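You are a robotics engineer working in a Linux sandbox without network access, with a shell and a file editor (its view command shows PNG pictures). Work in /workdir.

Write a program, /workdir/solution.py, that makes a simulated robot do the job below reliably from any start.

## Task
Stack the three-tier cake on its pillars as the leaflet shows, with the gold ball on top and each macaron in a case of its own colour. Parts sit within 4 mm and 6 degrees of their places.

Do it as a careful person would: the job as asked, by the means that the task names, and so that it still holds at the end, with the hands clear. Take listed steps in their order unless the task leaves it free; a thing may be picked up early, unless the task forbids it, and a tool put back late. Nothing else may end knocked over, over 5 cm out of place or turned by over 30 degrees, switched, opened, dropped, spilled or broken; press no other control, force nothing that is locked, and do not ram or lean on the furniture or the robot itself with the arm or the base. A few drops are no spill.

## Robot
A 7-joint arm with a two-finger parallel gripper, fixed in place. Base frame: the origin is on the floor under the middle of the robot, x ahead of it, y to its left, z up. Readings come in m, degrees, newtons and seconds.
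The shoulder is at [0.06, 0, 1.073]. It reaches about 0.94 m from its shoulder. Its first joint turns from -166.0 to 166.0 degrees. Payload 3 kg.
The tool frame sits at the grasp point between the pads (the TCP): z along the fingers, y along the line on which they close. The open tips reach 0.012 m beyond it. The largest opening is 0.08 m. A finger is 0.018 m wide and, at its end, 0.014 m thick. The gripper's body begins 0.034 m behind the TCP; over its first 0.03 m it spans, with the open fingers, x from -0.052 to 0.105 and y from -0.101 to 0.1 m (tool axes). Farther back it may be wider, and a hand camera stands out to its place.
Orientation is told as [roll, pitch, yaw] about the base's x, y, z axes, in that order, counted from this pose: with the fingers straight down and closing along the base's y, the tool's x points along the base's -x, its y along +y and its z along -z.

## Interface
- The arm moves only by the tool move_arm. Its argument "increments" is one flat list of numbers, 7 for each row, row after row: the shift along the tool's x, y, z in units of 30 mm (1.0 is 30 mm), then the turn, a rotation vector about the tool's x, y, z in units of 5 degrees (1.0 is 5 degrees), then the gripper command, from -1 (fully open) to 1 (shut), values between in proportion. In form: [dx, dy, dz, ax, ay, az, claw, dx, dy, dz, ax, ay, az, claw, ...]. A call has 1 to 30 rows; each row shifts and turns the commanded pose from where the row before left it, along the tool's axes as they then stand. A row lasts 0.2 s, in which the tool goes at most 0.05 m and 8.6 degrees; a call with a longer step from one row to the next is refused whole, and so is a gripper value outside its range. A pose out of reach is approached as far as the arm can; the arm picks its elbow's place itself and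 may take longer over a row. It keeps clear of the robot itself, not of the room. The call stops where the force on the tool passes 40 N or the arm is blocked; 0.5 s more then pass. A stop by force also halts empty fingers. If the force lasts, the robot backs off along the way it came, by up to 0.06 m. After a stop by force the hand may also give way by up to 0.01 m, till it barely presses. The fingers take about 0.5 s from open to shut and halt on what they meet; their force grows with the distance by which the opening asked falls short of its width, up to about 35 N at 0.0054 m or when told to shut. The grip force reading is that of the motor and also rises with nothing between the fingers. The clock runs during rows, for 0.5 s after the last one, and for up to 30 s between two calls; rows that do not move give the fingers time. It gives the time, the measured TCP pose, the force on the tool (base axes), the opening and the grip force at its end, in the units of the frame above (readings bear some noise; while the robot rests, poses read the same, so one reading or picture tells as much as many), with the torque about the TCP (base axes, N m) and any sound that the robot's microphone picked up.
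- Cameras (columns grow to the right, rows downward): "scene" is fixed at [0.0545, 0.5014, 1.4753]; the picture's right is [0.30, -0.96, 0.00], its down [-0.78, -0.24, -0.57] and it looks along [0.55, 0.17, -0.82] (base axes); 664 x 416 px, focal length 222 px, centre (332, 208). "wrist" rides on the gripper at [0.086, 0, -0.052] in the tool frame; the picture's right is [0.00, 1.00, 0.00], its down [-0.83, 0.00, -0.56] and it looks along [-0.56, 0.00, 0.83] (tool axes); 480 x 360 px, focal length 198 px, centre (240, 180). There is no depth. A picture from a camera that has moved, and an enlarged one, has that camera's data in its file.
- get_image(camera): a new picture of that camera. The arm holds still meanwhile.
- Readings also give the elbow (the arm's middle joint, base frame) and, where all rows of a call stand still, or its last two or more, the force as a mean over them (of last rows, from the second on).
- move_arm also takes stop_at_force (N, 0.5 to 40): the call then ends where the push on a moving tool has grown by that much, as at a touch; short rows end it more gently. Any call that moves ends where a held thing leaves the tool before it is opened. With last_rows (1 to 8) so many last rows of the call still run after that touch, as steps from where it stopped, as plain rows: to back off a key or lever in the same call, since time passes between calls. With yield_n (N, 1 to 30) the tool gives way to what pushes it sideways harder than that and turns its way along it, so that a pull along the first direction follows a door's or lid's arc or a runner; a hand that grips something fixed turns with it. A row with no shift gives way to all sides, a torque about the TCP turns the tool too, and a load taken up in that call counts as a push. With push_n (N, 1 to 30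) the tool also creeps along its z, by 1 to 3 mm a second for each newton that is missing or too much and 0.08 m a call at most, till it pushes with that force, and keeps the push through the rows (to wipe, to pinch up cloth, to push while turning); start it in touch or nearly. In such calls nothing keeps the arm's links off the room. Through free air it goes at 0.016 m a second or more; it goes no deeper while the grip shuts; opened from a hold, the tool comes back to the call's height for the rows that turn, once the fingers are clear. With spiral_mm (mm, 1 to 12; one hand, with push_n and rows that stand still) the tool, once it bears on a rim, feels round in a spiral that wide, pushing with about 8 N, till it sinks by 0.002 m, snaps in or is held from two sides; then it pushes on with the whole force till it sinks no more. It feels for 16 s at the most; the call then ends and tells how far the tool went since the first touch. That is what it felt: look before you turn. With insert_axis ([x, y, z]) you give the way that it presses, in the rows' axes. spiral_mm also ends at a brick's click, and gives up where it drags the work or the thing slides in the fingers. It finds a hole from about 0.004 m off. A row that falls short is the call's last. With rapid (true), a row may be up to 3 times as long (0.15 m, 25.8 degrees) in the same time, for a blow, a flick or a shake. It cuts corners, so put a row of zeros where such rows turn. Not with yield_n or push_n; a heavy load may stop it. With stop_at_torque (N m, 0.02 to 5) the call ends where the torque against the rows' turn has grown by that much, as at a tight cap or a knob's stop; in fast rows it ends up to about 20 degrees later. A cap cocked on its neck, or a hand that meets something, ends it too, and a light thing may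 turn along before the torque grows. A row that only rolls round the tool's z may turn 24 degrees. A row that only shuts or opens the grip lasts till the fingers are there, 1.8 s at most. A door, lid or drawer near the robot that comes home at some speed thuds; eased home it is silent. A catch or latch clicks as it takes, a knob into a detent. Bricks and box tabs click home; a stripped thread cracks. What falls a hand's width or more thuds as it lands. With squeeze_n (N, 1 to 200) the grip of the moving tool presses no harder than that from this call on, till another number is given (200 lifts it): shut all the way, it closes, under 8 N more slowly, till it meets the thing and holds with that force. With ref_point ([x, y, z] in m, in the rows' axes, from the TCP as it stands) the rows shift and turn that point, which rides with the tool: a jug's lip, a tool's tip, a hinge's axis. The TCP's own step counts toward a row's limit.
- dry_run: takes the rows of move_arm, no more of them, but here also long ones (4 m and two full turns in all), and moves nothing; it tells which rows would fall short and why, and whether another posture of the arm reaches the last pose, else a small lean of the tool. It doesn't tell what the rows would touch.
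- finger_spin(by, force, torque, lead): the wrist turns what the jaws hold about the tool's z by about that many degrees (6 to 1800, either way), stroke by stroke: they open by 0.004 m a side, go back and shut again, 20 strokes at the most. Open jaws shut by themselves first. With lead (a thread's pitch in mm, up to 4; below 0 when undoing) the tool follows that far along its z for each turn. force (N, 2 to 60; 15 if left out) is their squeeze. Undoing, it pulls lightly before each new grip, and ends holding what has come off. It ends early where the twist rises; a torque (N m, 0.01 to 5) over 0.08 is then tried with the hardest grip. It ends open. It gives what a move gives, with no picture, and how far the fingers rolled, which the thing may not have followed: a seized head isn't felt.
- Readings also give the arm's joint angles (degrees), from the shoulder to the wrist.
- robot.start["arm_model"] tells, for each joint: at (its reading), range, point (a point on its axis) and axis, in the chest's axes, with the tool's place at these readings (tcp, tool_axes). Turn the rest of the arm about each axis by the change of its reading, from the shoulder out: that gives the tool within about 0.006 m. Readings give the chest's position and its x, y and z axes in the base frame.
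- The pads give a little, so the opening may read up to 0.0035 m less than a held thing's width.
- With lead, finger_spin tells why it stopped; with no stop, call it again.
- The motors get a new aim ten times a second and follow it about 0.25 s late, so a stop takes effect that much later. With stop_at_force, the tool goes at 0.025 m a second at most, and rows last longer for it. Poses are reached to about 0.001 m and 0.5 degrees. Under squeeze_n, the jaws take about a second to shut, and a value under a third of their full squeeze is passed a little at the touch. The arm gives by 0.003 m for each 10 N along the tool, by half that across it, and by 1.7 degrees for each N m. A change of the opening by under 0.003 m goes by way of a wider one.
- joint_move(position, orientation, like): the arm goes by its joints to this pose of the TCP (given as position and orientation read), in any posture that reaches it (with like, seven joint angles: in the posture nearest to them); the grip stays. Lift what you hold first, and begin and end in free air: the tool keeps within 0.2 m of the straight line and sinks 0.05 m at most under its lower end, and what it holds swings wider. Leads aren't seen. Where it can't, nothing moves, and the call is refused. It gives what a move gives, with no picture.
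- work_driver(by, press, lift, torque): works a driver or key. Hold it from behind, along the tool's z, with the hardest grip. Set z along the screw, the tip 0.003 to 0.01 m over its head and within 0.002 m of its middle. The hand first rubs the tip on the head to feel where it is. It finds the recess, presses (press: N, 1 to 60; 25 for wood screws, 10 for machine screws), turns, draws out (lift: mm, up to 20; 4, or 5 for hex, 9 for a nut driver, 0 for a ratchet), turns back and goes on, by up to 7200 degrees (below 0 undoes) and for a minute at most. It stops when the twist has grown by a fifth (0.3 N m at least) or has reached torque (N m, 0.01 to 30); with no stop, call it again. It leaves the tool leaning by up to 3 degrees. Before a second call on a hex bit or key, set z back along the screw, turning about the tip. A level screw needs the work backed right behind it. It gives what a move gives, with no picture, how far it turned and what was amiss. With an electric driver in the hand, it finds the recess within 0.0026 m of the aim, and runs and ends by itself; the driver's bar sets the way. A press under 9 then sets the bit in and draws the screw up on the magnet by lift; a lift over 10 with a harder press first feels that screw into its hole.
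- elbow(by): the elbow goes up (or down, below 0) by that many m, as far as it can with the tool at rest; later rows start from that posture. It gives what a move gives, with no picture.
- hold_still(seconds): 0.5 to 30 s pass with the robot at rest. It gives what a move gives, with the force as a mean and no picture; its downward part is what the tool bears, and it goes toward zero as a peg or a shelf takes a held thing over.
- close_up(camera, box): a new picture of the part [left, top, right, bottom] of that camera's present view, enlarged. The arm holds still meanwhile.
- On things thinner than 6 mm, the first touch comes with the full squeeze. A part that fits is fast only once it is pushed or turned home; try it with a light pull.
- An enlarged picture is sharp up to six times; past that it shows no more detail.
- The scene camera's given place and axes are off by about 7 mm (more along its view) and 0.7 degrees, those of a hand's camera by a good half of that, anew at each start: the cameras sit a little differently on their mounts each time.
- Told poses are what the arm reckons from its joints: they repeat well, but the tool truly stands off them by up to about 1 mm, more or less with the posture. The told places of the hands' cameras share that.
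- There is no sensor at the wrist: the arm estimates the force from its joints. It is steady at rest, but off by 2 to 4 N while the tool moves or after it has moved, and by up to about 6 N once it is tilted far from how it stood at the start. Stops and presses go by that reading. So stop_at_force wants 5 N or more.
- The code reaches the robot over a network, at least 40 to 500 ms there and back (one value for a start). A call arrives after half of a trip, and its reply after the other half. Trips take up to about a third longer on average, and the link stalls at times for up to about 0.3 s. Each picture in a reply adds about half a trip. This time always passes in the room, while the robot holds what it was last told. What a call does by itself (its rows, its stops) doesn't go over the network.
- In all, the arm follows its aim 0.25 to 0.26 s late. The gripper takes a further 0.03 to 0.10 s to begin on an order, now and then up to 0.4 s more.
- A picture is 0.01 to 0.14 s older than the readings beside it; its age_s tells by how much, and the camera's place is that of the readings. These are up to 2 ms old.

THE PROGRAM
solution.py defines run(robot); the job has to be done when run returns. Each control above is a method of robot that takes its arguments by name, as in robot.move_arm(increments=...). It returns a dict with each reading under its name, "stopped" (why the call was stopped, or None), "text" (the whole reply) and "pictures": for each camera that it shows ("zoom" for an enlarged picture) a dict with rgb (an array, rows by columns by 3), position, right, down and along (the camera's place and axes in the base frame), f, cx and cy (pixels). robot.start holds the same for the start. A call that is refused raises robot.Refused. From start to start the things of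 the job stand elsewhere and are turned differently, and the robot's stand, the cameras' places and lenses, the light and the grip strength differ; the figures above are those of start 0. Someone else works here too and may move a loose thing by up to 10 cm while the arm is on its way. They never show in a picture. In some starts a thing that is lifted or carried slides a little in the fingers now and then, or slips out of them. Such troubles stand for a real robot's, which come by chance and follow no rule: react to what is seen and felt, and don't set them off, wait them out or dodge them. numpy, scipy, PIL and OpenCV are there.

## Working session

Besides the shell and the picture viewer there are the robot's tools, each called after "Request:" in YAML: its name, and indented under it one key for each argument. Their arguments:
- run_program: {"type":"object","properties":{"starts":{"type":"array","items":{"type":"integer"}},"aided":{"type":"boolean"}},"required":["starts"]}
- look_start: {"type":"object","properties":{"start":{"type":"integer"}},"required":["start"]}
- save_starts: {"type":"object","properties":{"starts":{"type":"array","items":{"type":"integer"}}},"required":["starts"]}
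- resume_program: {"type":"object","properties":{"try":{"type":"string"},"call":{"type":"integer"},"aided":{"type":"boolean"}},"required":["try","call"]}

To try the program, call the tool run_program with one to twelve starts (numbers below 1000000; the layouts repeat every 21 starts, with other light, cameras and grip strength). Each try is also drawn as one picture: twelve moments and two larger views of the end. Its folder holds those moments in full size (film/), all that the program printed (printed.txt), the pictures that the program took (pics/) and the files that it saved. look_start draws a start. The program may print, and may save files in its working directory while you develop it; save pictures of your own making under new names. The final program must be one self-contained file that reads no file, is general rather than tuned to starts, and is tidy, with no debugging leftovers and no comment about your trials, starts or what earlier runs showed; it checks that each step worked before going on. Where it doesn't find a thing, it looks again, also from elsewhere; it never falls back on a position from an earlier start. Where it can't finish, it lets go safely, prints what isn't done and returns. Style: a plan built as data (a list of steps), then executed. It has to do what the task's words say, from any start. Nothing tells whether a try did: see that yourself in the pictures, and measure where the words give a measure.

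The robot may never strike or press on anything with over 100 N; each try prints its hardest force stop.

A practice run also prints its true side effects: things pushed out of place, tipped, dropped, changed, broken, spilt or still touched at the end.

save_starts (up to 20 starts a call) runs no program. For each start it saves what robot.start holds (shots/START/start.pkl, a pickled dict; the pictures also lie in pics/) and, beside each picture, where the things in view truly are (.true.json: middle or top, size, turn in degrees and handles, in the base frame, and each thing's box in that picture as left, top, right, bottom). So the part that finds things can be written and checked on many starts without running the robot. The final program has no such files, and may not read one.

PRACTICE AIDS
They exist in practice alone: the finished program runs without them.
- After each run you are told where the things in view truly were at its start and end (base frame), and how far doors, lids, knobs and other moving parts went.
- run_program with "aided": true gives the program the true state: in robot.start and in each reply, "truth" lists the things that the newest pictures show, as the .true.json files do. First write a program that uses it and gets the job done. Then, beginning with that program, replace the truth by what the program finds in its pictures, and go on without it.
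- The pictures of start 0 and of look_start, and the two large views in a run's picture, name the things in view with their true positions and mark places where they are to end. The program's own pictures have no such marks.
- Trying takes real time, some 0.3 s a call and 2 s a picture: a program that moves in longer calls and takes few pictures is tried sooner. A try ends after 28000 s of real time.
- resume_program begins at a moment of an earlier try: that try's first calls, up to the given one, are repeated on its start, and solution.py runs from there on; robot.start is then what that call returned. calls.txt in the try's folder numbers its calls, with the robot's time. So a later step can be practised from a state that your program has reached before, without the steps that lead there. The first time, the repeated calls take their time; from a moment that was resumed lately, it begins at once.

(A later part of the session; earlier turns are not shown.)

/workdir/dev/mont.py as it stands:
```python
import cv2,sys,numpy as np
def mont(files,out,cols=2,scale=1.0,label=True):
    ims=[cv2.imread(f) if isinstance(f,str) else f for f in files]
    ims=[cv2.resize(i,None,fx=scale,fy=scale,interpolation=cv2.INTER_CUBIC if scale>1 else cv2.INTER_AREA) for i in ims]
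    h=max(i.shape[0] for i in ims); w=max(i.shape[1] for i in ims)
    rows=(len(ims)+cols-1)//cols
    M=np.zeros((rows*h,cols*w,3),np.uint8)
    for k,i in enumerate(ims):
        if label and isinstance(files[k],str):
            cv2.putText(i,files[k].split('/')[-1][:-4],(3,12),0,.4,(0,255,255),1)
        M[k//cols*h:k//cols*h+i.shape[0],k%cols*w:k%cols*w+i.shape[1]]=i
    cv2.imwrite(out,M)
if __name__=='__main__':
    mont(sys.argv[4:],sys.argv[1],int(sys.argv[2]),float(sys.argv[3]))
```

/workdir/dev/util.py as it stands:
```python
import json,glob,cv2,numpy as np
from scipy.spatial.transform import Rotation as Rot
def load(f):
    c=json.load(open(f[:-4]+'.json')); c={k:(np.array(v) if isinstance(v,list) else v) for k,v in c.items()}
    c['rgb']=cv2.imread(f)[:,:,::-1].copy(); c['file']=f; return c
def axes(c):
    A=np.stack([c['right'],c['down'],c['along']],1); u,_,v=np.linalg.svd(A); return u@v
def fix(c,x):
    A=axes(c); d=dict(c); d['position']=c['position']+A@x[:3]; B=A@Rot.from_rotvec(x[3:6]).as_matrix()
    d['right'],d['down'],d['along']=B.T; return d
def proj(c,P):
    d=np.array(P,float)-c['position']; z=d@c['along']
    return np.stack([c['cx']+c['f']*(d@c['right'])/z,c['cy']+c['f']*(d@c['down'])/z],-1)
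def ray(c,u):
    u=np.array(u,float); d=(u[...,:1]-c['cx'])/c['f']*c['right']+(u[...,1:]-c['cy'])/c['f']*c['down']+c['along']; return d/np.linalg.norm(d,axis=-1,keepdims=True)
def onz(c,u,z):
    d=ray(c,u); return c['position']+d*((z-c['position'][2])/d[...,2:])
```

```bash
cd /workdir; cat src/70_job.py
```

```text
# -------------------------------------------------------------------------------------------- plan

@dataclass(frozen=True)
class Step:
    """Put a part on a tier: its seat is in that tier's frame, and it sinks into the seat by the depth."""
    label: str
    shape: Shape
    base: Tier
    seat: Pose
    depth: float


def make_plan(cases):
    """The leaflet's steps in their order; the sockets far from the robot are filled first."""
    def storey(base, pillar, tier):
        pillars = [Step(f"{pillar.name} {k} into the {base.name}", pillar, base, base.socket_floors[socket], base.socket_depth)
                   for k, socket in enumerate((0, 1, 3, 2), 1)]
        height = base.height - base.socket_depth + pillar.length - tier.CUP_DEPTH
        return pillars + [Step(f"{tier.name} onto the {pillar.name}s", tier, base, Pose(height * Z), tier.CUP_DEPTH)]

    return [
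        *(Step(f"{colour} macaron into case {k}", MACARONS[colour], BOTTOM, Pose(place), BOTTOM.CASE_DEPTH)
          for k, (colour, place) in enumerate(cases, 1)),
        *storey(BOTTOM, LONG, MIDDLE),
        *storey(MIDDLE, SHORT, TOP),
        Step("gold ball into the top tier", BALL, TOP, TOP.socket_floors[0], TOP.socket_depth),
    ]


# --------------------------------------------------------------------------------------------- job

class Job:
    ATTEMPTS, SEARCHES = 8, 3
    SURVEY = [(0.0, -0.05, 0.08, 36), (0.2, -0.02, 0.08, 36), (0.28, 0.0, 0.0, 18), (0.1, 0.08, 0.0, 18),
              (-0.1, 0.08, 0.0, 18), (-0.27, 0.1, 0.0, 18), (-0.38, -0.08, 0.0, 18)]
    NUDGES = 1e-3 * np.array([(0, 0, 0), (2, 0, 0), (-2, 0, 0), (0, 2, 0), (0, -2, 0), (4, 0, 0), (-4, 0, 0)])

    def __init__(self, robot):
        self.robot, self.scene = robot, Scene(robot.start)
        self.hand = Hand(robot, self.scene)
        self.arm, self.failures = self.hand.arm, 0
        self.taken_from = self.held_in_view = None

    def seat(self, step):
        return self.scene.tier(step.base).pose @ step.seat

    # Finding things

    def cake_guesses(self):
        for picture in self.robot.start["pictures"].values():
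            yield from spot_cake(View(picture, Lens(np.median(picture["rgb"].reshape(-1, 3), axis=0))), self.scene.counter)
        for direction in (0, 45, 90, -45, -90):
            yield from spot_cake(self.hand.view_from_above(SHOULDER + 0.5 * heading(direction)), self.scene.counter)

    def find_cake(self):
        """The bottom tier's rough pose, with its first socket the farthest, and an enlarged view of it from above."""
        for guess in self.cake_guesses():
            view = self.hand.view_from_above(guess)
            for centre in spot_cake(view, self.scene.counter):
                self.hand.lens.white = counter_colour(view, centre)
                view = self.hand.close_up(Thing(BOTTOM, Pose(centre)))
                for pose in spot_sockets(BOTTOM, view, Map(centre + BOTTOM.height * Z, 0.12, 0.001), 0.25):
                    return max(BOTTOM.variants(pose), key=lambda variant: apart(variant(X), SHOULDER)), view
        raise Trouble("the bottom tier isn't in sight")

    def socket_views(self, cake):
        views = []
        for side, pitch, back, height in ((0, 30, 0.0, 0.26), (0, -12, 0.22, 0.26), (0, 0, 0.09, 0.125), (-85, 10, 0.1, 0.26),
                                          (-85, 0, 0.08, 0.125), (90, 10, 0.1, 0.26), (90, 0, 0.08, 0.125), (170, 0, 0.12, 0.2)):
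            yaw = azimuth(cake.p) + side
            with suppress(NoWay):
                self.hand.travel(camera_at(cake((BOTTOM.height + height) * Z) - back * heading(yaw), hand_axes(yaw, pitch)))
                views.append(self.hand.close_up(Thing(SOCKETS, cake)))
        return views

    def survey(self):
        """Calibrates the camera and notes what stands where."""
        scene, self.hand.lens.mount = self.scene, Pose()
        cake, overhead = self.find_cake()
        scene.built = [Thing(BOTTOM, cake)]
        scene.built[0].pose = calibrate(self.hand.lens, self.socket_views(cake), cake)
        scene.counter, scene.cases = scene.cake.p[2], read_cases(overhead, scene.cake)
        outward, height = heading(azimuth(scene.cake.p)), 0.46 - 0.03 * (self.failures % 3)
        views = [self.hand.view_from_above(scene.cake.p + left * np.cross(Z, outward) + beyond * outward, height - drop, pitch)
                 for left, beyond, drop, pitch in self.SURVEY]
        leaflet = find_leaflet(views, scene.cake)
        scene.fixtures = LEAFLET.solids(leaflet) if leaflet else []
        for view in views:
            scene.note_rack(view)
        scene.note_edges(views)
        for view in views:
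            scene.note(view)

    def search(self, shape):
        """Looks over the counter, beginning under the hand, till all parts of a shape are accounted for."""
        scene, here = self.scene, flat(self.arm.pose.p) + self.scene.counter * Z
        for point in [here] + sorted(scene.districts(), key=lambda district: apart(district, here)):
            if not scene.missing(shape):
                return
            views = []
            for offset in 0.12 * heading(azimuth(point) + np.array([60, 180, 300]) + 40 * self.failures):
                with suppress(NoWay):
                    views.append(self.hand.view_from_above(point + offset, 0.42))
                    scene.note(views[-1])
            for thing in scene.strays(shape, views, point) if scene.missing(shape) and len(views) > 1 else []:
                if scene.missing(shape):
                    scene.loose.append(thing)
                    self.examine(thing)

    def examine(self, thing):
        """Measures a part in an odd pose from two sides and gives the last view, or forgets it if it isn't there."""
        views, solids = [], self.scene.solids(thing)
        with suppress(NoWay):
            for slant in (18.0, 35.0):
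                self.hand.look_at(thing, 0.16 + thing.shape.size, slant, views[-1].pose.p if views else None)
                views.append(self.hand.close_up(thing, 0.04))
            pose, support = measure_stray(thing.shape, views, thing.pose, solids, 3)
            above_counter = pose(thing.shape.skin)[:, 2].min() > self.scene.counter - 0.005
            if support > thing.shape.sure and above_counter and self.scene.admit(thing, pose, views):
                return views[-1]
        self.scene.forget(thing)
        return None

    def remeasure(self, thing, views, least):
        """Corrects a loose part's pose, and tells whether the last view shows so much of it there."""
        solids = self.scene.solids(thing)
        pose, _ = measure_loose(thing.shape, views, thing.pose, solids, 0.0045)
        _, support = Gauge(thing.shape, views[-1:], solids).fit(pose, (1, 1, 1, 1, 1, 1), (0.0012,))
        return support > least and self.scene.admit(thing, pose, views[:1])

    def locate(self, shape):
        """A part of this shape, measured from close by, and the view of it; one that lies in the way comes first."""
        scene = self.scene
        for _ in range(10):
            self.search(shape)
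            if not scene.parts(shape):
                break
            guess = min(scene.parts(shape), key=lambda thing: (
                thing in scene.racked, apart(thing.middle, scene.cake.p) > BOTTOM.BOARD, apart(thing.middle, SHOULDER)))
            try:
                self.hand.look_at(guess, 0.16 + shape.size)
            except NoWay:
                scene.forget(guess)
                continue
            scene.note(self.hand.picture())
            for thing in [thing for thing in scene.parts(shape) if apart(thing.middle, guess.middle) < 0.012]:
                view = self.hand.close_up(thing)
                view = view if self.remeasure(thing, [view], shape.sure) else self.examine(thing)
                if view:
                    return thing, view
        raise Lost(f"no {shape.name} is in sight")

    def find_feet(self, thing):
        """Turns the top tier's pose to where its feet are; only low views show them."""
        views = []
        for _ in range(3):
            self.hand.look_at(thing, 0.2, 76.0, views[-1].pose.p if views else None)
            views.append(self.hand.close_up(thing))
            thing.pose, support = measure_feet(thing.shape, views, thing.pose, self.scene.solids(thing))
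            if support > 0.5 and len(views) > 1:
                return
        raise Trouble("the top tier's feet aren't clear in the pictures")

    def track(self, base):
        """The pose of a tier of the cake, seen from over it; where the whole cake has been moved, that is noted."""
        solids = self.scene.solids(base) + self.hand.load.solids
        pose, support = Gauge(base.shape, [self.hand.close_up(base)], solids).fit(base.pose, (2.5, 2.5, 0.5, 0.2, 0.2, 1.0))
        if support > 0.45:
            return pose
        gauge = Gauge(BOTTOM, [self.hand.view_from_above(self.scene.cake.p, 0.42)])
        rough = gauge.changed(self.scene.cake, gauge.search(self.scene.cake, (span(120, 4), span(120, 4), [0], [0], [0], [0]), 0.004))
        start = gauge.search(rough, (span(6, 2), span(6, 2), [0], [0], [0], span(44, 2)), 0.0015)
        pose, support = gauge.fit(rough, (10, 10, 0, 0, 0, 40), start=start)
        if support > 0.45 and apart(pose.p, self.scene.cake.p) > 0.003:
            self.scene.carry(self.scene.built, pose)
        raise Trouble(f"the {base.shape.name} isn't clear where it was")

    # Picking up

    def grip_costs(self, grips, shape, poses, solids):
        """The cost of each grip (second axis) on a part in each pose (first axis) and at each of its turns (third axis)."""
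        hands = [variant @ grip.pose for pose in poses for grip in grips for variant in shape.variants(pose)]
        return self.hand.rate(hands, grips[0].opening, solids).reshape(len(poses), len(grips), -1) + [[grip.risk] for grip in grips]

    def pair_costs(self, grips, shape, poses, targets, solids):
        """Like grip_costs, with the cost of putting the part in the handiest of the targets added."""
        there = self.grip_costs(grips, shape, targets, solids).min(axis=(0, 2))
        return self.grip_costs(grips, shape, poses, solids) + there[:, None]

    def choose_grips(self, thing, grips, targets):
        """The grips, best first, by which a part can be taken and put in one of the targets; after failures, others get their turn."""
        costs = self.pair_costs(grips, thing.shape, [thing.pose], targets, self.scene.solids(thing)).ravel()
        grips = thing.shape.all_of(grips)
        costs += 0.5 * self.hand.detour([thing.pose @ grip.pose for grip in grips])
        costs += np.random.default_rng(self.failures).uniform(0, max(self.failures - 1, 0), len(costs))
        return [grips[k] for k in cheapest(costs, 6)]

    def reach_for(self, thing, view, grips):
        """Brings the open fingers round a part in one of the grips, looking once more on the way, and gives that grip."""
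        shape, arm = thing.shape, self.arm

        def before(grip, height):
            return (thing.pose @ grip.pose.shifted(grip.lead_in)).shifted(height * thing.way_out)

        if not grips:
            raise Trouble("the fingers have no room round it")
        try:
            grip = grips[self.hand.travel(*(before(grip, shape.hover) for grip in grips))]
        except NoWay:
            self.hand.barred += [thing.pose @ grip.pose for grip in grips]
            raise
        arm.set_opening(grip.opening, squeeze_n=200)
        if not self.remeasure(thing, [view, self.hand.close_up(thing)], 0.7 * shape.sure):
            raise Trouble("it is no longer where it was")
        arm.move([before(grip, shape.hover)])
        arm.feel_to(before(grip, 0.0))
        if isinstance(shape, UpperTier):
            arm.move([before(grip, 0.0)], rest=2)
            if Gauge(self.hand.seen_as(shape), [self.hand.picture()]).fit(thing.pose, (1, 1, 1, 1, 1, 1), (0.0015,))[1] < 0.4:
                raise Trouble("it is no longer where it was")
            arm.feel_to(thing.pose @ grip.pose, 0.01)
        return grip

    def grasp(self, thing, view, grips):
        arm, grip = self.arm, self.reach_for(thing, view, grips)
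        in_hand = Thing(thing.shape, arm.pose.inverse @ thing.pose)
        arm.squeeze(grip.squeeze)
        if not -0.006 < arm.opening - grip.width < 0.005:
            raise Trouble("the fingers didn't close on it")
        self.scene.forget(thing)
        self.hand.held, self.hand.grip, arm.held_width, self.taken_from = in_hand, grip, arm.opening, thing.pose

    def pick_up(self, thing, view, grips):
        """Takes a part and lifts it till it is clear of any hole."""
        self.grasp(thing, view, grips)
        lifts = np.outer(np.arange(0.045, 0.08, 0.01), thing.way_out)
        clear = clearance(thing.pose(thing.shape.skin) + lifts[:, None], self.scene.solids()) > 0.008
        start = self.arm.aim
        self.arm.move([start.shifted(0.012 * thing.way_out)], 0.03)
        self.arm.move([start.shifted(lifts[clear.argmax()])], 0.06, rest=2)
        if isinstance(thing.shape, Tier):
            self.hand.come_inland()
        self.measure_held()

    def measure_held(self):
        """Corrects the pose of the part in the hand; a pillar slides along its own axis."""
        held, guess, view = self.hand.held, self.hand.load.pose, self.hand.close_up(self.hand.load)
        along = np.copysign(1, guess.axis @ view.tool.axis) * guess.axis if isinstance(held.shape, Pillar) else view.tool.axis
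        gauge = Gauge(self.hand.seen_as(held.shape), [view], frame=swing(view.tool.axis, along) @ view.tool.R, pivot=held.pose.inverse.p)
        pose, support = gauge.fit(guess, held.shape.play)
        slid, slid_support = gauge.fit(gauge.hunt(guess, held.shape.slides), held.shape.play)
        if slid_support > support + 0.03:
            pose, support = slid, slid_support
        pose = pose if support > 0.45 else guess
        held.pose, self.held_in_view = self.arm.pose.inverse @ pose, view.pose.inverse @ pose

    def recall_held(self):
        """Takes the held part to be where the camera last had it; the ball's thin stick is only clear against the counter."""
        self.hand.held.pose = self.arm.pose.inverse @ self.hand.picture().pose @ self.held_in_view

    # Putting down

    def hover_over(self, targets, height):
        """Takes the held part over the handiest of some poses and their turns, and gives that pose."""
        held = self.hand.held
        targets = [variant for target in targets for variant in held.shape.variants(target)]
        hands = [target @ held.pose.inverse for target in targets]
        order = cheapest(self.hand.rate(hands, self.hand.grip.release, self.scene.solids()) + 0.3 * self.hand.detour(hands), 5)
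        return targets[order[self.hand.travel(*(hands[k].shifted(height * Z) for k in order))]]

    def lower(self, target, depth):
        """Lowers the held part till it is in the target pose or meets something, and tells whether it is there."""
        arm, shape, goal = self.arm, self.hand.held.shape, target @ self.hand.held.pose.inverse
        arm.move([goal.shifted(max(arm.aim.p[2] - goal.p[2], depth + 0.008) * Z)], 0.06)
        if arm.touch(goal.shifted((depth + 0.004) * Z), 7.0):
            return False
        if depth < 0.02:
            arm.touch(goal.shifted(-0.002 * Z), 7.0, 0.01)
            return arm.pose.p[2] - goal.p[2] < max(0.003, 0.3 * depth)
        arm.touch(goal.shifted((depth - 0.014) * Z), 7.0, 0.012)
        if arm.pose.p[2] - goal.p[2] > depth - 0.009:
            return False
        arm.set_opening(0.0, squeeze_n=4)
        arm.touch(goal, 7.0)
        return True

    def let_go(self):
        """Opens the fingers round the held part, draws them off, and gives the part."""
        arm, thing, grip = self.arm, self.hand.load, self.hand.grip
        self.hand.held, arm.held_width = None, 0.0
        arm.set_opening(grip.release)
        arm.move([arm.aim.shifted(thing.pose.R @ grip.lead_in + 0.001 * Z)], 0.02)
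        self.hand.rise(0.012, 0.04)
        self.hand.rise(thing.shape.hover, 0.1)
        arm.set_opening(FULL_OPENING)
        return thing

    def put_down(self, places):
        """Leaves the held part on the counter in one of the poses."""
        place = self.hover_over(places, 0.03)
        self.measure_held()
        self.lower(place, 0.006)
        self.scene.loose.append(self.let_go())

    def set_aside(self):
        """Leaves the held part on a free spot of the counter, or a tier where it was taken."""
        shape = self.hand.held.shape
        rests = [spin(yaw) @ shape.resting for yaw in range(0, 360, 45)] + [Pose()] * isinstance(shape, Pillar)
        places = [Pose(spot) @ rest for spot in self.scene.free_spots(self.hand.load) for rest in rests]
        self.put_down([self.taken_from] if isinstance(shape, Tier) else places)

    # Moving parts on the counter

    def move_on_counter(self, thing, view, seat, turns, keep_off=()):
        """Puts a part down where, and turned so that, a grip that can seat it is possible."""
        shape, solids = thing.shape, self.scene.solids(thing)
        places = [upright(spot, yaw) @ shape.resting for spot in self.scene.free_spots(thing, keep_off) for yaw in turns]
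        costs = self.pair_costs(shape.grips, shape, places, [seat], solids).min(axis=(1, 2)) + np.linspace(0, 1, len(places))
        places = [places[k] @ tip for k in cheapest(costs, 8) for tip in shape.tips]
        if not places:
            raise Trouble(f"there is no room to put the {shape.name} down")
        self.pick_up(thing, view, self.choose_grips(thing, shape.spare_grips, places))
        self.put_down(places)

    def slides(self, thing, places, costs, solids):
        """Pairs of a place and the best grip that slides a tier there past the solids, the best first."""
        plans, totals = [], []
        for k in cheapest(costs, 60):
            stages = [thing.pose.toward(places[k], share) for share in np.linspace(0, 1, 7)]
            grips = thing.shape.sliding_grips(thing.pose, places[k], -self.scene.front.R[:, 1])
            efforts = [grip.risk + self.hand.rate([thing.pose @ grip.pose.shifted(grip.lead_in)] + [stage @ grip.pose for stage in stages],
                                                  grip.opening, solids).max() for grip in grips]
            plans += [(places[k], grips[best]) for best in cheapest(efforts, 1)]
            totals += [costs[k] + efforts[best] for best in cheapest(efforts, 1)]
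        return [plans[k] for k in np.argsort(totals)]

    def slides_to_edge(self, thing, seat, solids):
        """Slides after which a tier overhangs the counter so that a grip can seat it."""
        scene, start, shape = self.scene, thing.pose, thing.shape
        spots = scene.front([(along, shape.tuck - 0.017, 0.0) for along in scene.front.inverse(start.p)[0] + span(0.27, 0.015)])
        spots = spots[(scene.side.inverse(spots)[:, 1] > shape.rim) & scene.can_slide(thing, spots, solids)]
        places = [upright(spot, start.yaw + by) for spot in spots for by in shape.twists]
        if not places:
            return []
        costs = self.pair_costs(shape.grips, shape, places, [seat], solids).min(axis=(1, 2))
        costs = (costs + [6 * apart(place.p, seat.p) + place.gap(start)[1] / 90 for place in places]).reshape(len(spots), -1)
        costs[costs > np.sort(costs, axis=1)[:, :3][:, -1:]] = np.inf
        return self.slides(thing, places, costs.ravel(), solids)

    def slide_aside(self, thing, lane, margin, seat):
        """The best slide that takes a tier out of a lane, to a place from which it can later be got to the edge, or None."""
        scene, solids = self.scene, self.scene.solids(thing)
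        spots = Map(thing.pose.p, 0.25, 0.015).points.reshape(-1, 3)
        room = clearance(spots[:, None] + 0.02 * Z, solids + lane, 0.2) - thing.shape.rim
        fit = (room > margin) & (scene.inland(spots) > 0.038) & scene.can_slide(thing, spots, solids)
        costs = (4 * np.linalg.norm(spots - thing.pose.p, axis=1) + 4 * np.linalg.norm(spots - seat.p, axis=1)
                 - 30 * np.minimum(room, 0.04) - 20 * np.minimum(scene.inland(spots), 0.07))
        plans = self.slides(thing, [upright(spot, thing.pose.yaw) for spot in spots[fit]], costs[fit], solids)
        for place, grip in plans[:8]:
            overshot = Thing(thing.shape, place.shifted(0.015 * heading(azimuth(place.p))))
            if self.slides_to_edge(overshot, seat, scene.solids(*scene.loose)):
                return place, grip
        return None

    def slide(self, thing, view, place, grip):
        """Slides a tier over the counter to a place."""
        (self.push if isinstance(thing.shape, PushedTier) else self.draw)(thing, view, place, grip)

    def push(self, thing, view, place, grip):
        self.reach_for(thing, view, [grip])
        self.arm.touch(place @ grip.pose, 18.0)
        thing.pose = self.arm.pose @ grip.pose.inverse
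        self.arm.move([self.arm.aim.shifted(thing.pose.R @ grip.lead_in)], 0.03)
        self.hand.rise(thing.shape.hover, 0.1)
        self.arm.set_opening(FULL_OPENING)

    def draw(self, thing, view, place, grip):
        self.grasp(thing, view, [grip])
        for stage in (thing.pose.toward(place, 0.7), place):
            hand = (stage @ self.hand.held.pose.inverse).p
            turned = turn(Z, stage.yaw - self.hand.load.pose.yaw) @ self.arm.aim.R
            self.arm.move([Pose([*hand[:2], self.arm.aim.p[2]], turned)], 0.05, rest=2)
            self.measure_held()
        self.scene.loose.append(self.let_go())

    def lanes(self, thing, seat):
        """For each of some slides to the counter's edge past the fixed things, the solids that the tier and the hand sweep."""
        lanes = {}
        for place, grip in self.slides_to_edge(thing, seat, self.scene.solids(*self.scene.loose)):
            stages = [thing.pose.toward(place, share) for share in np.linspace(0, 1, 12)]
            hands = [Block(stage @ grip.pose, (-0.025, -0.1, -0.09), (0.025, 0.1, -0.03)) for stage in stages]
            lanes.setdefault(tuple(place.p), solids_of(Thing(thing.shape, stage) for stage in stages) + hands)
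        return list(lanes.values())

    def clear_way(self, thing, view, seat):
        """Moves the loose part that is most in a tier's way to the counter's edge, or the tier to where it has a way."""
        others, lanes = [other for other in self.scene.loose if other is not thing], self.lanes(thing, seat)
        if not lanes and (plan := self.slide_aside(thing, [], 0.012, seat)):
            return self.slide(thing, view, *plan)
        if others and lanes:
            other, view = self.locate(min(others, key=lambda other: clearance(other.pose(other.shape.skin), lanes[0], 1.0)).shape)
            higher_seat = seat.shifted(0.1 * Z)
            if not isinstance(other.shape, Tier):
                return self.move_on_counter(other, view, higher_seat, [other.pose.yaw], lanes[0])
            for margin, lane in itertools.product((0.022, 0.012), lanes):
                if plan := self.slide_aside(other, lane, margin, higher_seat):
                    self.slide(other, view, *plan)
                    return self.locate(other.shape)
        raise Trouble("it has no free way to the counter's edge")

    # Seating

    def place(self, step):
        """Puts the held part into its seat, feeling round for it if it meets an edge."""
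        base, height = self.scene.tier(step.base), step.depth + step.shape.headroom
        seat = base.pose.inverse @ self.hover_over([self.seat(step)], height)
        for nudge in self.NUDGES[:step.shape.tries] @ turn(Z, bearing(self.arm.aim.R[:, 0])).T:
            (self.recall_held if step.shape is BALL else self.measure_held)()
            target = (self.track(base) @ seat).shifted(nudge)
            if self.lower(target, step.depth):
                self.let_go()
                return
            self.arm.move([self.arm.aim.shifted(0.005 * Z), (target @ self.hand.held.pose.inverse).shifted(height * Z)], 0.06, rest=2)
        raise Trouble("it doesn't go into its seat")

    def sits(self, step, thing, distance, lean):
        """Whether a part is so near its seat; a seated ball's stick is hidden, and so is its lean."""
        off = np.linalg.norm(self.seat(step).inverse(thing.middle) - step.shape.middle)
        return off < distance and abs(wrap(thing.pose.lean, 180 if step.shape.reversible else 360)) < (45 if step.shape is BALL else lean)

    def inspect(self, step):
        """Looks from up to three sides whether the part sits in its seat; if so, it counts as built."""
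        shape, thing = step.shape, Thing(step.shape, self.seat(step))
        self.scene.loose.append(thing)
        distance, slant, margin = (0.15, 20.0, 0.04) if shape is BALL else (0.14 + shape.size, 45.0, 0.025)
        if shape is BALL:
            self.hand.look_at(thing, distance, slant)
        views, solids = [self.hand.close_up(thing, margin)], self.scene.solids(thing)
        for _ in range(2):
            self.hand.look_at(thing, distance, slant, views[-1].pose.p)
            views.append(self.hand.close_up(thing, margin))
            thing.pose, support = Gauge(shape, views, solids).fit(self.seat(step), (3, 3, 3, 3, 3, 2))
            if shape is BALL:
                thing.pose = find_stick(views, thing.pose, solids)
            if support > 0.8 * shape.sure and self.sits(step, thing, 0.0036, 5.0):
                self.scene.forget(thing)
                self.scene.built.append(thing)
                return
        raise Trouble("it doesn't sit right")

    def fetch(self, step):
        """Picks a part up in a grip that can seat it, unless it lies in its seat; where there is no such grip, it is moved first."""
        shape, seat = step.shape, self.seat(step)
        for _ in range(6):
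            thing, view = self.locate(shape)
            if shape is TOP:
                self.find_feet(thing)
            if self.sits(step, thing, 0.0028, 3.5):
                return self.scene.forget(thing)
            if grips := self.choose_grips(thing, shape.grips, [seat]):
                return self.pick_up(thing, view, grips)
            if not isinstance(shape, Tier):
                self.move_on_counter(thing, view, seat, range(0, 360, 30))
            elif plans := self.slides_to_edge(thing, seat, self.scene.solids(thing)):
                self.slide(thing, view, *plans[0])
            else:
                self.clear_way(thing, view, seat)
        raise Trouble("there is no way to grip it")

    # Carrying out the plan

    def do(self, step):
        if self.hand.held and (self.hand.held.shape is not step.shape or step.shape is BALL or self.failures % 2 == 0):
            self.set_aside()
        if not self.hand.held:
            self.fetch(step)
        if self.hand.held:
            self.place(step)
        self.inspect(step)

    def recover(self, trouble):
        """Gets the hand clear of whatever it was at."""
        if isinstance(trouble, Slipped):
            self.hand.held, self.arm.held_width = None, 0.0
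        if self.hand.held:
            self.hand.rise(0.02)
        else:
            self.arm.set_opening(self.arm.opening + 0.007)
            if angle_between(self.arm.aim.axis, -Z) > 80:
                self.arm.move([self.arm.aim @ Pose(-0.035 * Z)], 0.03)
            self.hand.rise(0.06)
            self.arm.set_opening(FULL_OPENING)
        self.hand.settle()

    def attempt(self, label, action, *arguments):
        """Tries an action till it works, and tells whether it did."""
        troubles, self.hand.barred = [], []
        while len(troubles) < self.ATTEMPTS and sum(isinstance(trouble, Lost) for trouble in troubles) < self.SEARCHES:
            self.failures = len(troubles)
            try:
                if troubles:
                    self.recover(troubles[-1])
                action(*arguments)
                return True
            except (Trouble, ValueError, self.robot.Refused) as trouble:
                print(f"{label}: {trouble}")
                troubles.append(trouble)
        with suppress(Trouble, self.robot.Refused):
            self.recover(troubles[-1])
        return False

    def withdraw(self):
        """Puts down whatever is still held and takes the hand away from the cake."""
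        if self.hand.held:
            self.set_aside()
        self.hand.travel(*(Pose(flat(SHOULDER) + 0.3 * heading(yaw) + 1.08 * Z, hand_axes(yaw)) for yaw in (0, -30, 30)))


def run(robot):
    job = Job(robot)
    plan = make_plan(job.scene.cases) if job.attempt("survey", job.survey) else None
    while plan and job.attempt(plan[0].label, job.do, plan[0]):
        plan.pop(0)
    job.attempt("withdrawing", job.withdraw)
    if plan is None:
        print("Nothing is done: the things on the counter weren't found.")
    else:
        print("Not done: " + "; ".join(step.label for step in plan) if plan else "The cake is stacked.")
```

```bash
cd /workdir; cat dev/trailer.py; cat dev/t_plan2.py; cat dev/off.py
```

```text
# ======== dev logging ========
import time as _time, traceback as _tb, pickle as _pk
_LOG=open('log.txt','w'); _S={'truth':{}, 'n':0,'t':0}
np.set_printoptions(precision=1,suppress=True,linewidth=200)
_REC={'truth':[],'items':[]}
_vi=View.__init__
def _vinit(self,*a,**k): _vi(self,*a,**k); self.n=len(_REC['truth'])-1
View.__init__=_vinit
def _p(p): return (p.p.copy(),p.R.copy())
def _snap(h):
    sc=h.scene; g=lambda G:[(t.shape.name,_p(t.pose)) for t in G]
    return dict(counter=sc.counter,cases=sc.cases,fixtures=[(type(f).__name__,dict(f.__dict__)) for f in sc.fixtures],built=g(sc.built),racked=g(sc.racked),loose=g(sc.loose),held=g([h.held]) if h.held else None,aim=_p(h.arm.aim),pose=_p(h.arm.pose),opening=h.arm.opening,white=h.lens.white,mount=_p(h.lens.mount),front=sc.front and _p(sc.front),side=sc.side and _p(sc.side),n=_S['n'],pic=len(_REC['truth'])-1)
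def _ser(x):
    if isinstance(x,View): return ('view',x.n,x.opening)
    if isinstance(x,Pose): return ('pose',_p(x))
    if isinstance(x,Thing): return ('thing',x.shape.name,_p(x.pose))
    if isinstance(x,Shape): return ('shape',x.name)
    if isinstance(x,Grip): return ('grip',_p(x.pose))
    if isinstance(x,(Drum,Block)): return ('solid',)
    if isinstance(x,Step): return ('step',x.label)
    if isinstance(x,(list,tuple)): return [_ser(y) for y in x[:12]]
    return x
def _log(*a): print(f"[{_S['n']} p{len(_REC['truth'])-1}]",*a,file=_LOG,flush=True)
def _f(p): return f"{p.p*1e3} yaw {p.yaw:.1f} lean {p.lean:.1f}"
def _h(p): return f"{p.p*1e3} r {apart(p.p,SHOULDER):.2f} q {Postures([p]).angles[0].round()[[0,4,5,6]]} lean {angle_between(p.axis,-Z):.0f}"
def _err(shape,pose):
    nm=shape.name.replace('gold ','chocolate '); c=pose(.036*Z) if shape is BALL else pose(shape.middle)
    T=[t for t in _S.get('now',[]) if t['name']==nm]
    if not T: return 'no truth'
    t=min(T,key=lambda t:np.linalg.norm(np.array(t['centre'])-c))
    return f"err {(c-t['centre'])*1e3} tilt {pose.lean:.1f}/{t['tilt']}"+(f" dyaw {wrap(pose.yaw-t['yaw']-45,90):.1f}" if isinstance(shape,Tier) else '')
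class _Spy:
    def __init__(s,r): s._r=r; s.start=r.start; s.Refused=r.Refused
    def __getattr__(s,k):
        f=getattr(s._r,k)
        def g(**kw):
            if _S['n']>1300 or len(_REC['truth'])>300: raise RuntimeError('dev cap')
            r=f(**kw); _S['n']+=1; _S['t']=r.get('time_s',_S['t'])
            if r.get('pictures'): _S['now']=r.get('truth',[]); _REC['truth'].append(_S['now'])
            if r.get('stopped'): _log('   stopped:',str(r['stopped'])[:110],r.get('ft_force'))
            snd=[l for l in r.get('text','').split('\n') if 'sound' in l.lower() or 'heard' in l.lower()]
            if snd and k!='dry_run': _log('   ',snd)
            if k=='dry_run' and 'would fall short' in r: _log('   dry:',r['text'][:200].replace('\n',' | '))
            _S['last']=r; _S['g']=r.get('grip_force',_S.get('g'))
            return r
        return g
def _wrap(cls,name,after):
    f=getattr(cls,name)
    def g(self,*a,**k):
        t=_time.process_time()
        h=getattr(self,'hand',self); item=dict(name=name,args=_ser(a),before=_snap(h))
        try: r=f(self,*a,**k)
        except Trouble as e:
            _log(name,'TROUBLE',type(e).__name__,e); item['trouble']=str(e); _REC['items'].append(item); raise
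        if name!='travel': item.update(result=_ser(r),after=_snap(h),args_after=_ser(a)); _REC['items'].append(item)
        m=after(self,r,*a,**k)
        if m: _log(name,m,f'({_time.process_time()-t:.1f})')
        return r
    setattr(cls,name,g)
_fit=Gauge.fit
def _gfit(self,*a,**k):
    r=_fit(self,*a,**k); _S.setdefault('sup',[]).append(round(r[1],2)); return r
Gauge.fit=_gfit
_wrap(Job,'survey',lambda s,r:f"cake {_f(s.scene.cake)} at {s.scene.front.inverse(s.scene.cake.p)*1e3} mount {s.hand.lens.mount.p*1e3} loose {sorted(t.shape.name[:4] for t in s.scene.loose)} racked {len(s.scene.racked)} fixtures {len(s.scene.fixtures)}")
_wrap(Job,'remeasure',lambda s,r,t,*a,**k:f"{t.shape.name} {r} {_S['sup'][-2:]} {_err(t.shape,t.pose)}")
_wrap(Job,'find_feet',lambda s,r,t:f"{_S['sup'][-2:]} {_err(t.shape,t.pose)}")
_wrap(Job,'choose_grips',lambda s,r,t,*a:f"{len(r)} {_h(t.pose@r[0].pose) if r else ''}")
_wrap(Job,'reach_for',lambda s,r,t,*a:f"{_S['sup'][-1]}" if isinstance(t.shape,Tier) else None)
_wrap(Job,'measure_held',lambda s,r:f"{_S['sup'][-2:]} open {s.arm.opening*1e3:.1f} g{_S.get('g')} in hand {s.hand.held.middle*1e3} axis {np.degrees(np.arcsin(s.hand.held.pose.axis[:2]))} {_err(s.hand.held.shape,s.hand.load.pose)}")
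_wrap(Job,'track',lambda s,r,b:f"{_S['sup'][-1]} moved {(r.p-b.pose.p)*1e3} {r.yaw-b.pose.yaw:.1f}")
_wrap(Job,'lower',lambda s,r,t,d:f"{r} off {(s.hand.load.pose.p-t.p)*1e3} hand {_h(s.arm.pose)}")
_wrap(Job,'inspect',lambda s,r,st:f"{_S['sup'][-1]} off seat {(s.seat(st).inverse(s.scene.built[-1].middle)-st.shape.middle)*1e3} {_err(st.shape,s.scene.built[-1].pose)}")
_wrap(Job,'examine',lambda s,r,t:f"{t.shape.name} {bool(r)} {max(_S['sup'][-5:])} at {s.scene.front.inverse(t.middle)*1e3} {_err(t.shape,t.pose)}")
_fs=find_stick
def find_stick(views,pose,solids):
    r=_fs(views,pose,solids); _log('stick',r is not pose,f'{r.lean:.0f}',[round(angle_between(v.pose.p-pose(BALL.middle),Z)) for v in views]); return r
_st=Scene.strays
def _strays(s,shape,views,point):
    r=_st(s,shape,views,point); _log('strays',shape.name,'near',s.front.inverse(point)*1e3,[s.front.inverse(t.middle)*1e3 for t in r],'truth',[(s.front.inverse(t['centre'])*1e3,t['tilt']) for t in _S.get('now',[]) if t['name']==shape.name.replace('gold ','chocolate ')]); return r
Scene.strays=_strays
_wrap(Job,'slides_to_edge',lambda s,r,t,*a:f"{len(r)} from {s.scene.front.inverse(t.pose.p)*1e3} yaw {t.pose.yaw:.0f} to "+(f"{s.scene.front.inverse(r[0][0].p)*1e3} yaw {r[0][0].yaw:.0f} grip {bearing(t.pose.R@r[0][1].pose.p)+45:.0f}" if r else 'None'))
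_wrap(Job,'slide',lambda s,r,t,v,p,g:f"{t.shape.name} to {s.scene.front.inverse(p.p)*1e3} {_h(p@g.pose)} real q {s.arm.joints}")
_sw=Hand.swing_to
def _swing(s,goal):
    q=s.arm.joints; r=_sw(s,goal)
    if not r or abs(q[4]-s.arm.joints[4])>60 or q[5]<10: _log('swing',r,q.round(),'->',s.arm.joints.round(),'z',round(s.arm.aim.p[2],2))
    return r
Hand.swing_to=_swing
_wrap(Job,'put_down',lambda s,r,p:f"{s.scene.loose[-1].shape.name} {s.scene.front.inverse(s.scene.loose[-1].middle)*1e3}")
_wrap(Job,'grasp',lambda s,r,t,*a:f"{_h(s.arm.pose)} real q {_S['last'].get('joint angles')} open {s.arm.opening*1e3:.1f}" if isinstance(t.shape,Tier) or t.shape is BALL else None)
_wrap(Hand,'travel',lambda *a,**k:None)
_wrap(Job,'locate',lambda *a,**k:None)
_wrap(Job,'let_go',lambda s,r:' '.join(f"{t['centre']} t{t['tilt']}" for t in _S['last'].get('truth',[]) if t['name']==r.shape.name.replace('gold ','chocolate ') and np.linalg.norm(t['centre']-r.middle)<.03))
_do=Job.do
def _jdo(self,step):
    _log('==',step.label,self.failures)
    try: return _do(self,step)
    except Exception as e: _log('TROUBLE',type(e).__name__,e,'' if isinstance(e,Trouble) else _tb.format_exc()); raise
Job.do=_jdo
_run=run
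def run(robot):
    t=_time.time()
    try: _run(_Spy(robot))
    except Exception: print(_tb.format_exc()[-900:]); _log(_tb.format_exc())
    _REC['start']={k:v for k,v in robot.start.items() if k!='pictures'}; _pk.dump(_REC,open('rec.pkl','wb'))
    _log('end real',round(_time.time()-t),'cpu',round(_time.process_time()))
exec(open('/workdir/dev/off.py').read())
import multiprocessing as mp
np.set_printoptions(precision=0,suppress=True)
RUNS=sorted(glob.glob('runs/026*'))+['runs/025_start50']
def one(c):
    rng=np.random.default_rng(c); d=RUNS[c%len(RUNS)]; s=int(d.split('start')[1])%21
    R=Rec(d); it=[i for i in R.items if i['name']=='survey'][0]; sn=it['after']; job=mk(R,sn,s); sc=job.scene; cake=sc.cake
    plan=make_plan([('pink',BOTTOM.CASE_CIRCLE*heading(15+60.*k)+.012*Z) for k in range(6)])
    sc.loose=[t for t in sc.loose if not isinstance(t.shape,Macaron)]
    sc.built+=[Thing(p.shape,cake@p.seat) for p in plan[:10]]; sc.racked=[t for t in sc.racked if t.shape is not LONG]
    mid=sc.parts(MIDDLE)[0]; top=sc.parts(TOP)[0]; F=sc.front.inverse
    for t in (mid,top):
        for _ in range(200):
            p=t.pose.p+heading(rng.uniform(0,360))*rng.uniform(0,.1)*(rng.random()<.6)
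            if sc.inland(p)>t.shape.rim*.7 and clearance((p+.01*Z)[None],sc.solids(t),.2)>t.shape.rim+.01: break
        t.pose=upright(p,rng.uniform(0,360))
    out=[f'{c} L{s} mid {F(mid.pose.p)[:2]*1e3} top {F(top.pose.p)[:2]*1e3}']; bad=False
    job.locate=lambda sh:(sc.parts(sh)[0],None)
    job.find_feet=lambda th:None
    def pk(th,v,g):
        job.th=th
        if not g: raise Trouble('no grips')
        if isinstance(th.shape,Tier):
            h=job.hand; h.arm.aim=h.arm.pose=(th.pose@g[0].pose).shifted(.045*Z); h.arm.opening=.014; h.held=Thing(th.shape,g[0].pose.inverse); sc.forget(th)
            h.arm.can_follow=lambda p:True; h.arm.move=lambda p,*a,**k:out.append(f'in{5*len(p)-5}'); h.come_inland(); h.held=None
    def pd(pl): job.th.pose=pl[0]; out.append(f'{job.th.shape.name[:4]}->{F(job.th.middle)[:2]*1e3}')
    def sl(th,v,pl,g):
        out.append(f'{th.shape.name[:3]}>{F(pl.p)[:2]*1e3}'); n=th.shape is TOP
        th.pose=upright(pl.p+flat(rng.normal(size=3))*.001,pl.yaw+rng.normal()*(6 if n else 1))
    job.pick_up=pk; job.put_down=pd; job.slide=sl; t=time.process_time()
    for k in (10,15):
        for tries in range(2):
            try: job.fetch(plan[k]); break
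            except (Trouble,IndexError) as e: out.append('TROUBLE '+str(e)[:22])
        else: bad=True; break
        sh=plan[k].shape; out.append('|')
        sc.loose=[t for t in sc.loose if t.shape is not sh]; sc.built.append(Thing(sh,job.seat(plan[k])))
        if k==10: sc.built+=[Thing(p.shape,job.seat(p)) for p in plan[11:15]]; sc.racked=sc.racked[:1]
    return ('BAD ' if bad else 'ok  ')+' '.join(out)+f' [{time.process_time()-t:.0f}s]'
if __name__=='__main__':
    with mp.Pool(2) as p:
        for r in p.imap_unordered(one,[int(a) for a in sys.argv[1:]] or range(66)): print(r,flush=True)
import sys,glob,json,time,pickle; sys.path.insert(0,'/workdir/dev')
for f in sorted(glob.glob('/workdir/src/[1-8]*.py')): exec(compile(open(f).read(),f,'exec'))
import util
from mont import mont
np.set_printoptions(precision=4,suppress=True,linewidth=170)
def truth0(s): return json.load(open(f'/workdir/shots/{s}/pics/000_scene.true.json'))['things']
def canvas(view,scale=1): return cv2.resize(np.uint8(view.rgb[:,:,::-1]),None,fx=scale,fy=scale,interpolation=cv2.INTER_CUBIC)
def overlay(view,shape,pose,scale=1,col=(0,255,0),im=None,solids=()):
    if im is None: im=canvas(view,scale)
    for e in Gauge(shape,[view],solids).edges(pose):
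        for u in view.project(pose(e.points)): cv2.circle(im,tuple(np.int32(((u+.5)*scale-.5)*8)),5,col,-1,cv2.LINE_AA,3)
    return im
def survey_views(s):
    cal=pickle.load(open('/workdir/dev/cals.pkl','rb'))[s]
    lens=Lens(cal[2]); lens.mount=Pose(cal[0],cal[1])
    fs=sorted(glob.glob(f'/workdir/runs/009_start{s}/pics/*.png'))
    V=[View(util.load(f),lens,.08) for f in fs[1:]]
    return V,upright(cal[3],cal[4])

SHAPES={s.name:s for s in [*MACARONS.values(),LONG,SHORT,BOTTOM,MIDDLE,TOP,BALL,RACK]}
class Rec:
    def __init__(s,d):
        s.d=d; r=pickle.load(open(d+'/rec.pkl','rb')); s.items=r['items']; s.truth=r['truth']; s.start=r.get('start')
        s.files=[f for f in sorted(glob.glob(d+'/pics/*.png'),key=lambda f:int(f.split('/')[-1].split('_')[0])) if not f.split('/')[-1].startswith('000')]
    def lens(s,snap):
        l=Lens(snap['white']); l.mount=Pose(*snap['mount']); return l
    def view(s,n,snap,opening=None): return View(util.load(s.files[n]),s.lens(snap),snap['opening'] if opening is None else opening)
    def un(s,x,snap):
        if isinstance(x,list): return [s.un(y,snap) for y in x]
        if isinstance(x,tuple):
            if x[0]=='view': return s.view(x[1],snap,x[2])
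            if x[0]=='pose': return Pose(*x[1])
            if x[0]=='thing': return Thing(SHAPES[x[1]],Pose(*x[2]))
            if x[0]=='shape': return SHAPES[x[1]]
        return x
    def scene(s,snap):
        sc=Scene.__new__(Scene); sc.counter=snap['counter']; sc.fixtures=[]; sc.covered=[]
        for k,d in snap['fixtures']:
            f=globals()[k].__new__(globals()[k]); f.__dict__.update(d)
            if k=='Block': f.corners=Pose(f.centre,f.axes)(box_skin(*zip(-f.half,f.half),1.0)); sc.fixtures.append(f)
        sc.scene_camera=Drum(Pose([0,3,3]),.05,0,.1); sc.cases=snap.get('cases') or next((i['result'] for i in s.items if i['name']=='survey' and 'result' in i),[])
        for g in ('built','racked','loose'): setattr(sc,g,[Thing(SHAPES[n],Pose(*p)) for n,p in snap[g]])
        sc.front,sc.side=(snap.get(k) and Pose(*snap[k]) for k in ('front','side'))
        return sc
    def true(s,n,shape,near):
        T=[t for t in s.truth[n] if t['name']==shape.name.replace('gold ','chocolate ')]
        return min(T,key=lambda t:np.linalg.norm(np.array(t['centre'])-near)) if T else None
def sheet(ims,cols,out='/tmp/m.png',scale=1):
    ims=[cv2.resize(i,None,fx=scale,fy=scale,interpolation=cv2.INTER_AREA) for i in ims]
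    while len(ims)%cols: ims.append(ims[0]*0)
    cv2.imwrite(out,np.vstack([np.hstack(ims[i:i+cols]) for i in range(0,len(ims),cols)]))
np.set_printoptions(precision=0,suppress=True)
class RB:
    def __init__(s,st): s.start=st
def mk(R,sn,s):
    job=Job(RB(pickle.load(open(f'shots/{s}/start.pkl','rb')))); job.scene=job.hand.scene=R.scene(sn)
    job.arm.aim=Pose(*sn['aim']); job.arm.pose=Pose(*sn['pose']); job.arm.opening=sn['opening']
    if sn['held']: job.hand.held=Thing(SHAPES[sn['held'][0][0]],Pose(*sn['held'][0][1]))
    job.hand.lens=R.lens(sn)
    return job
```

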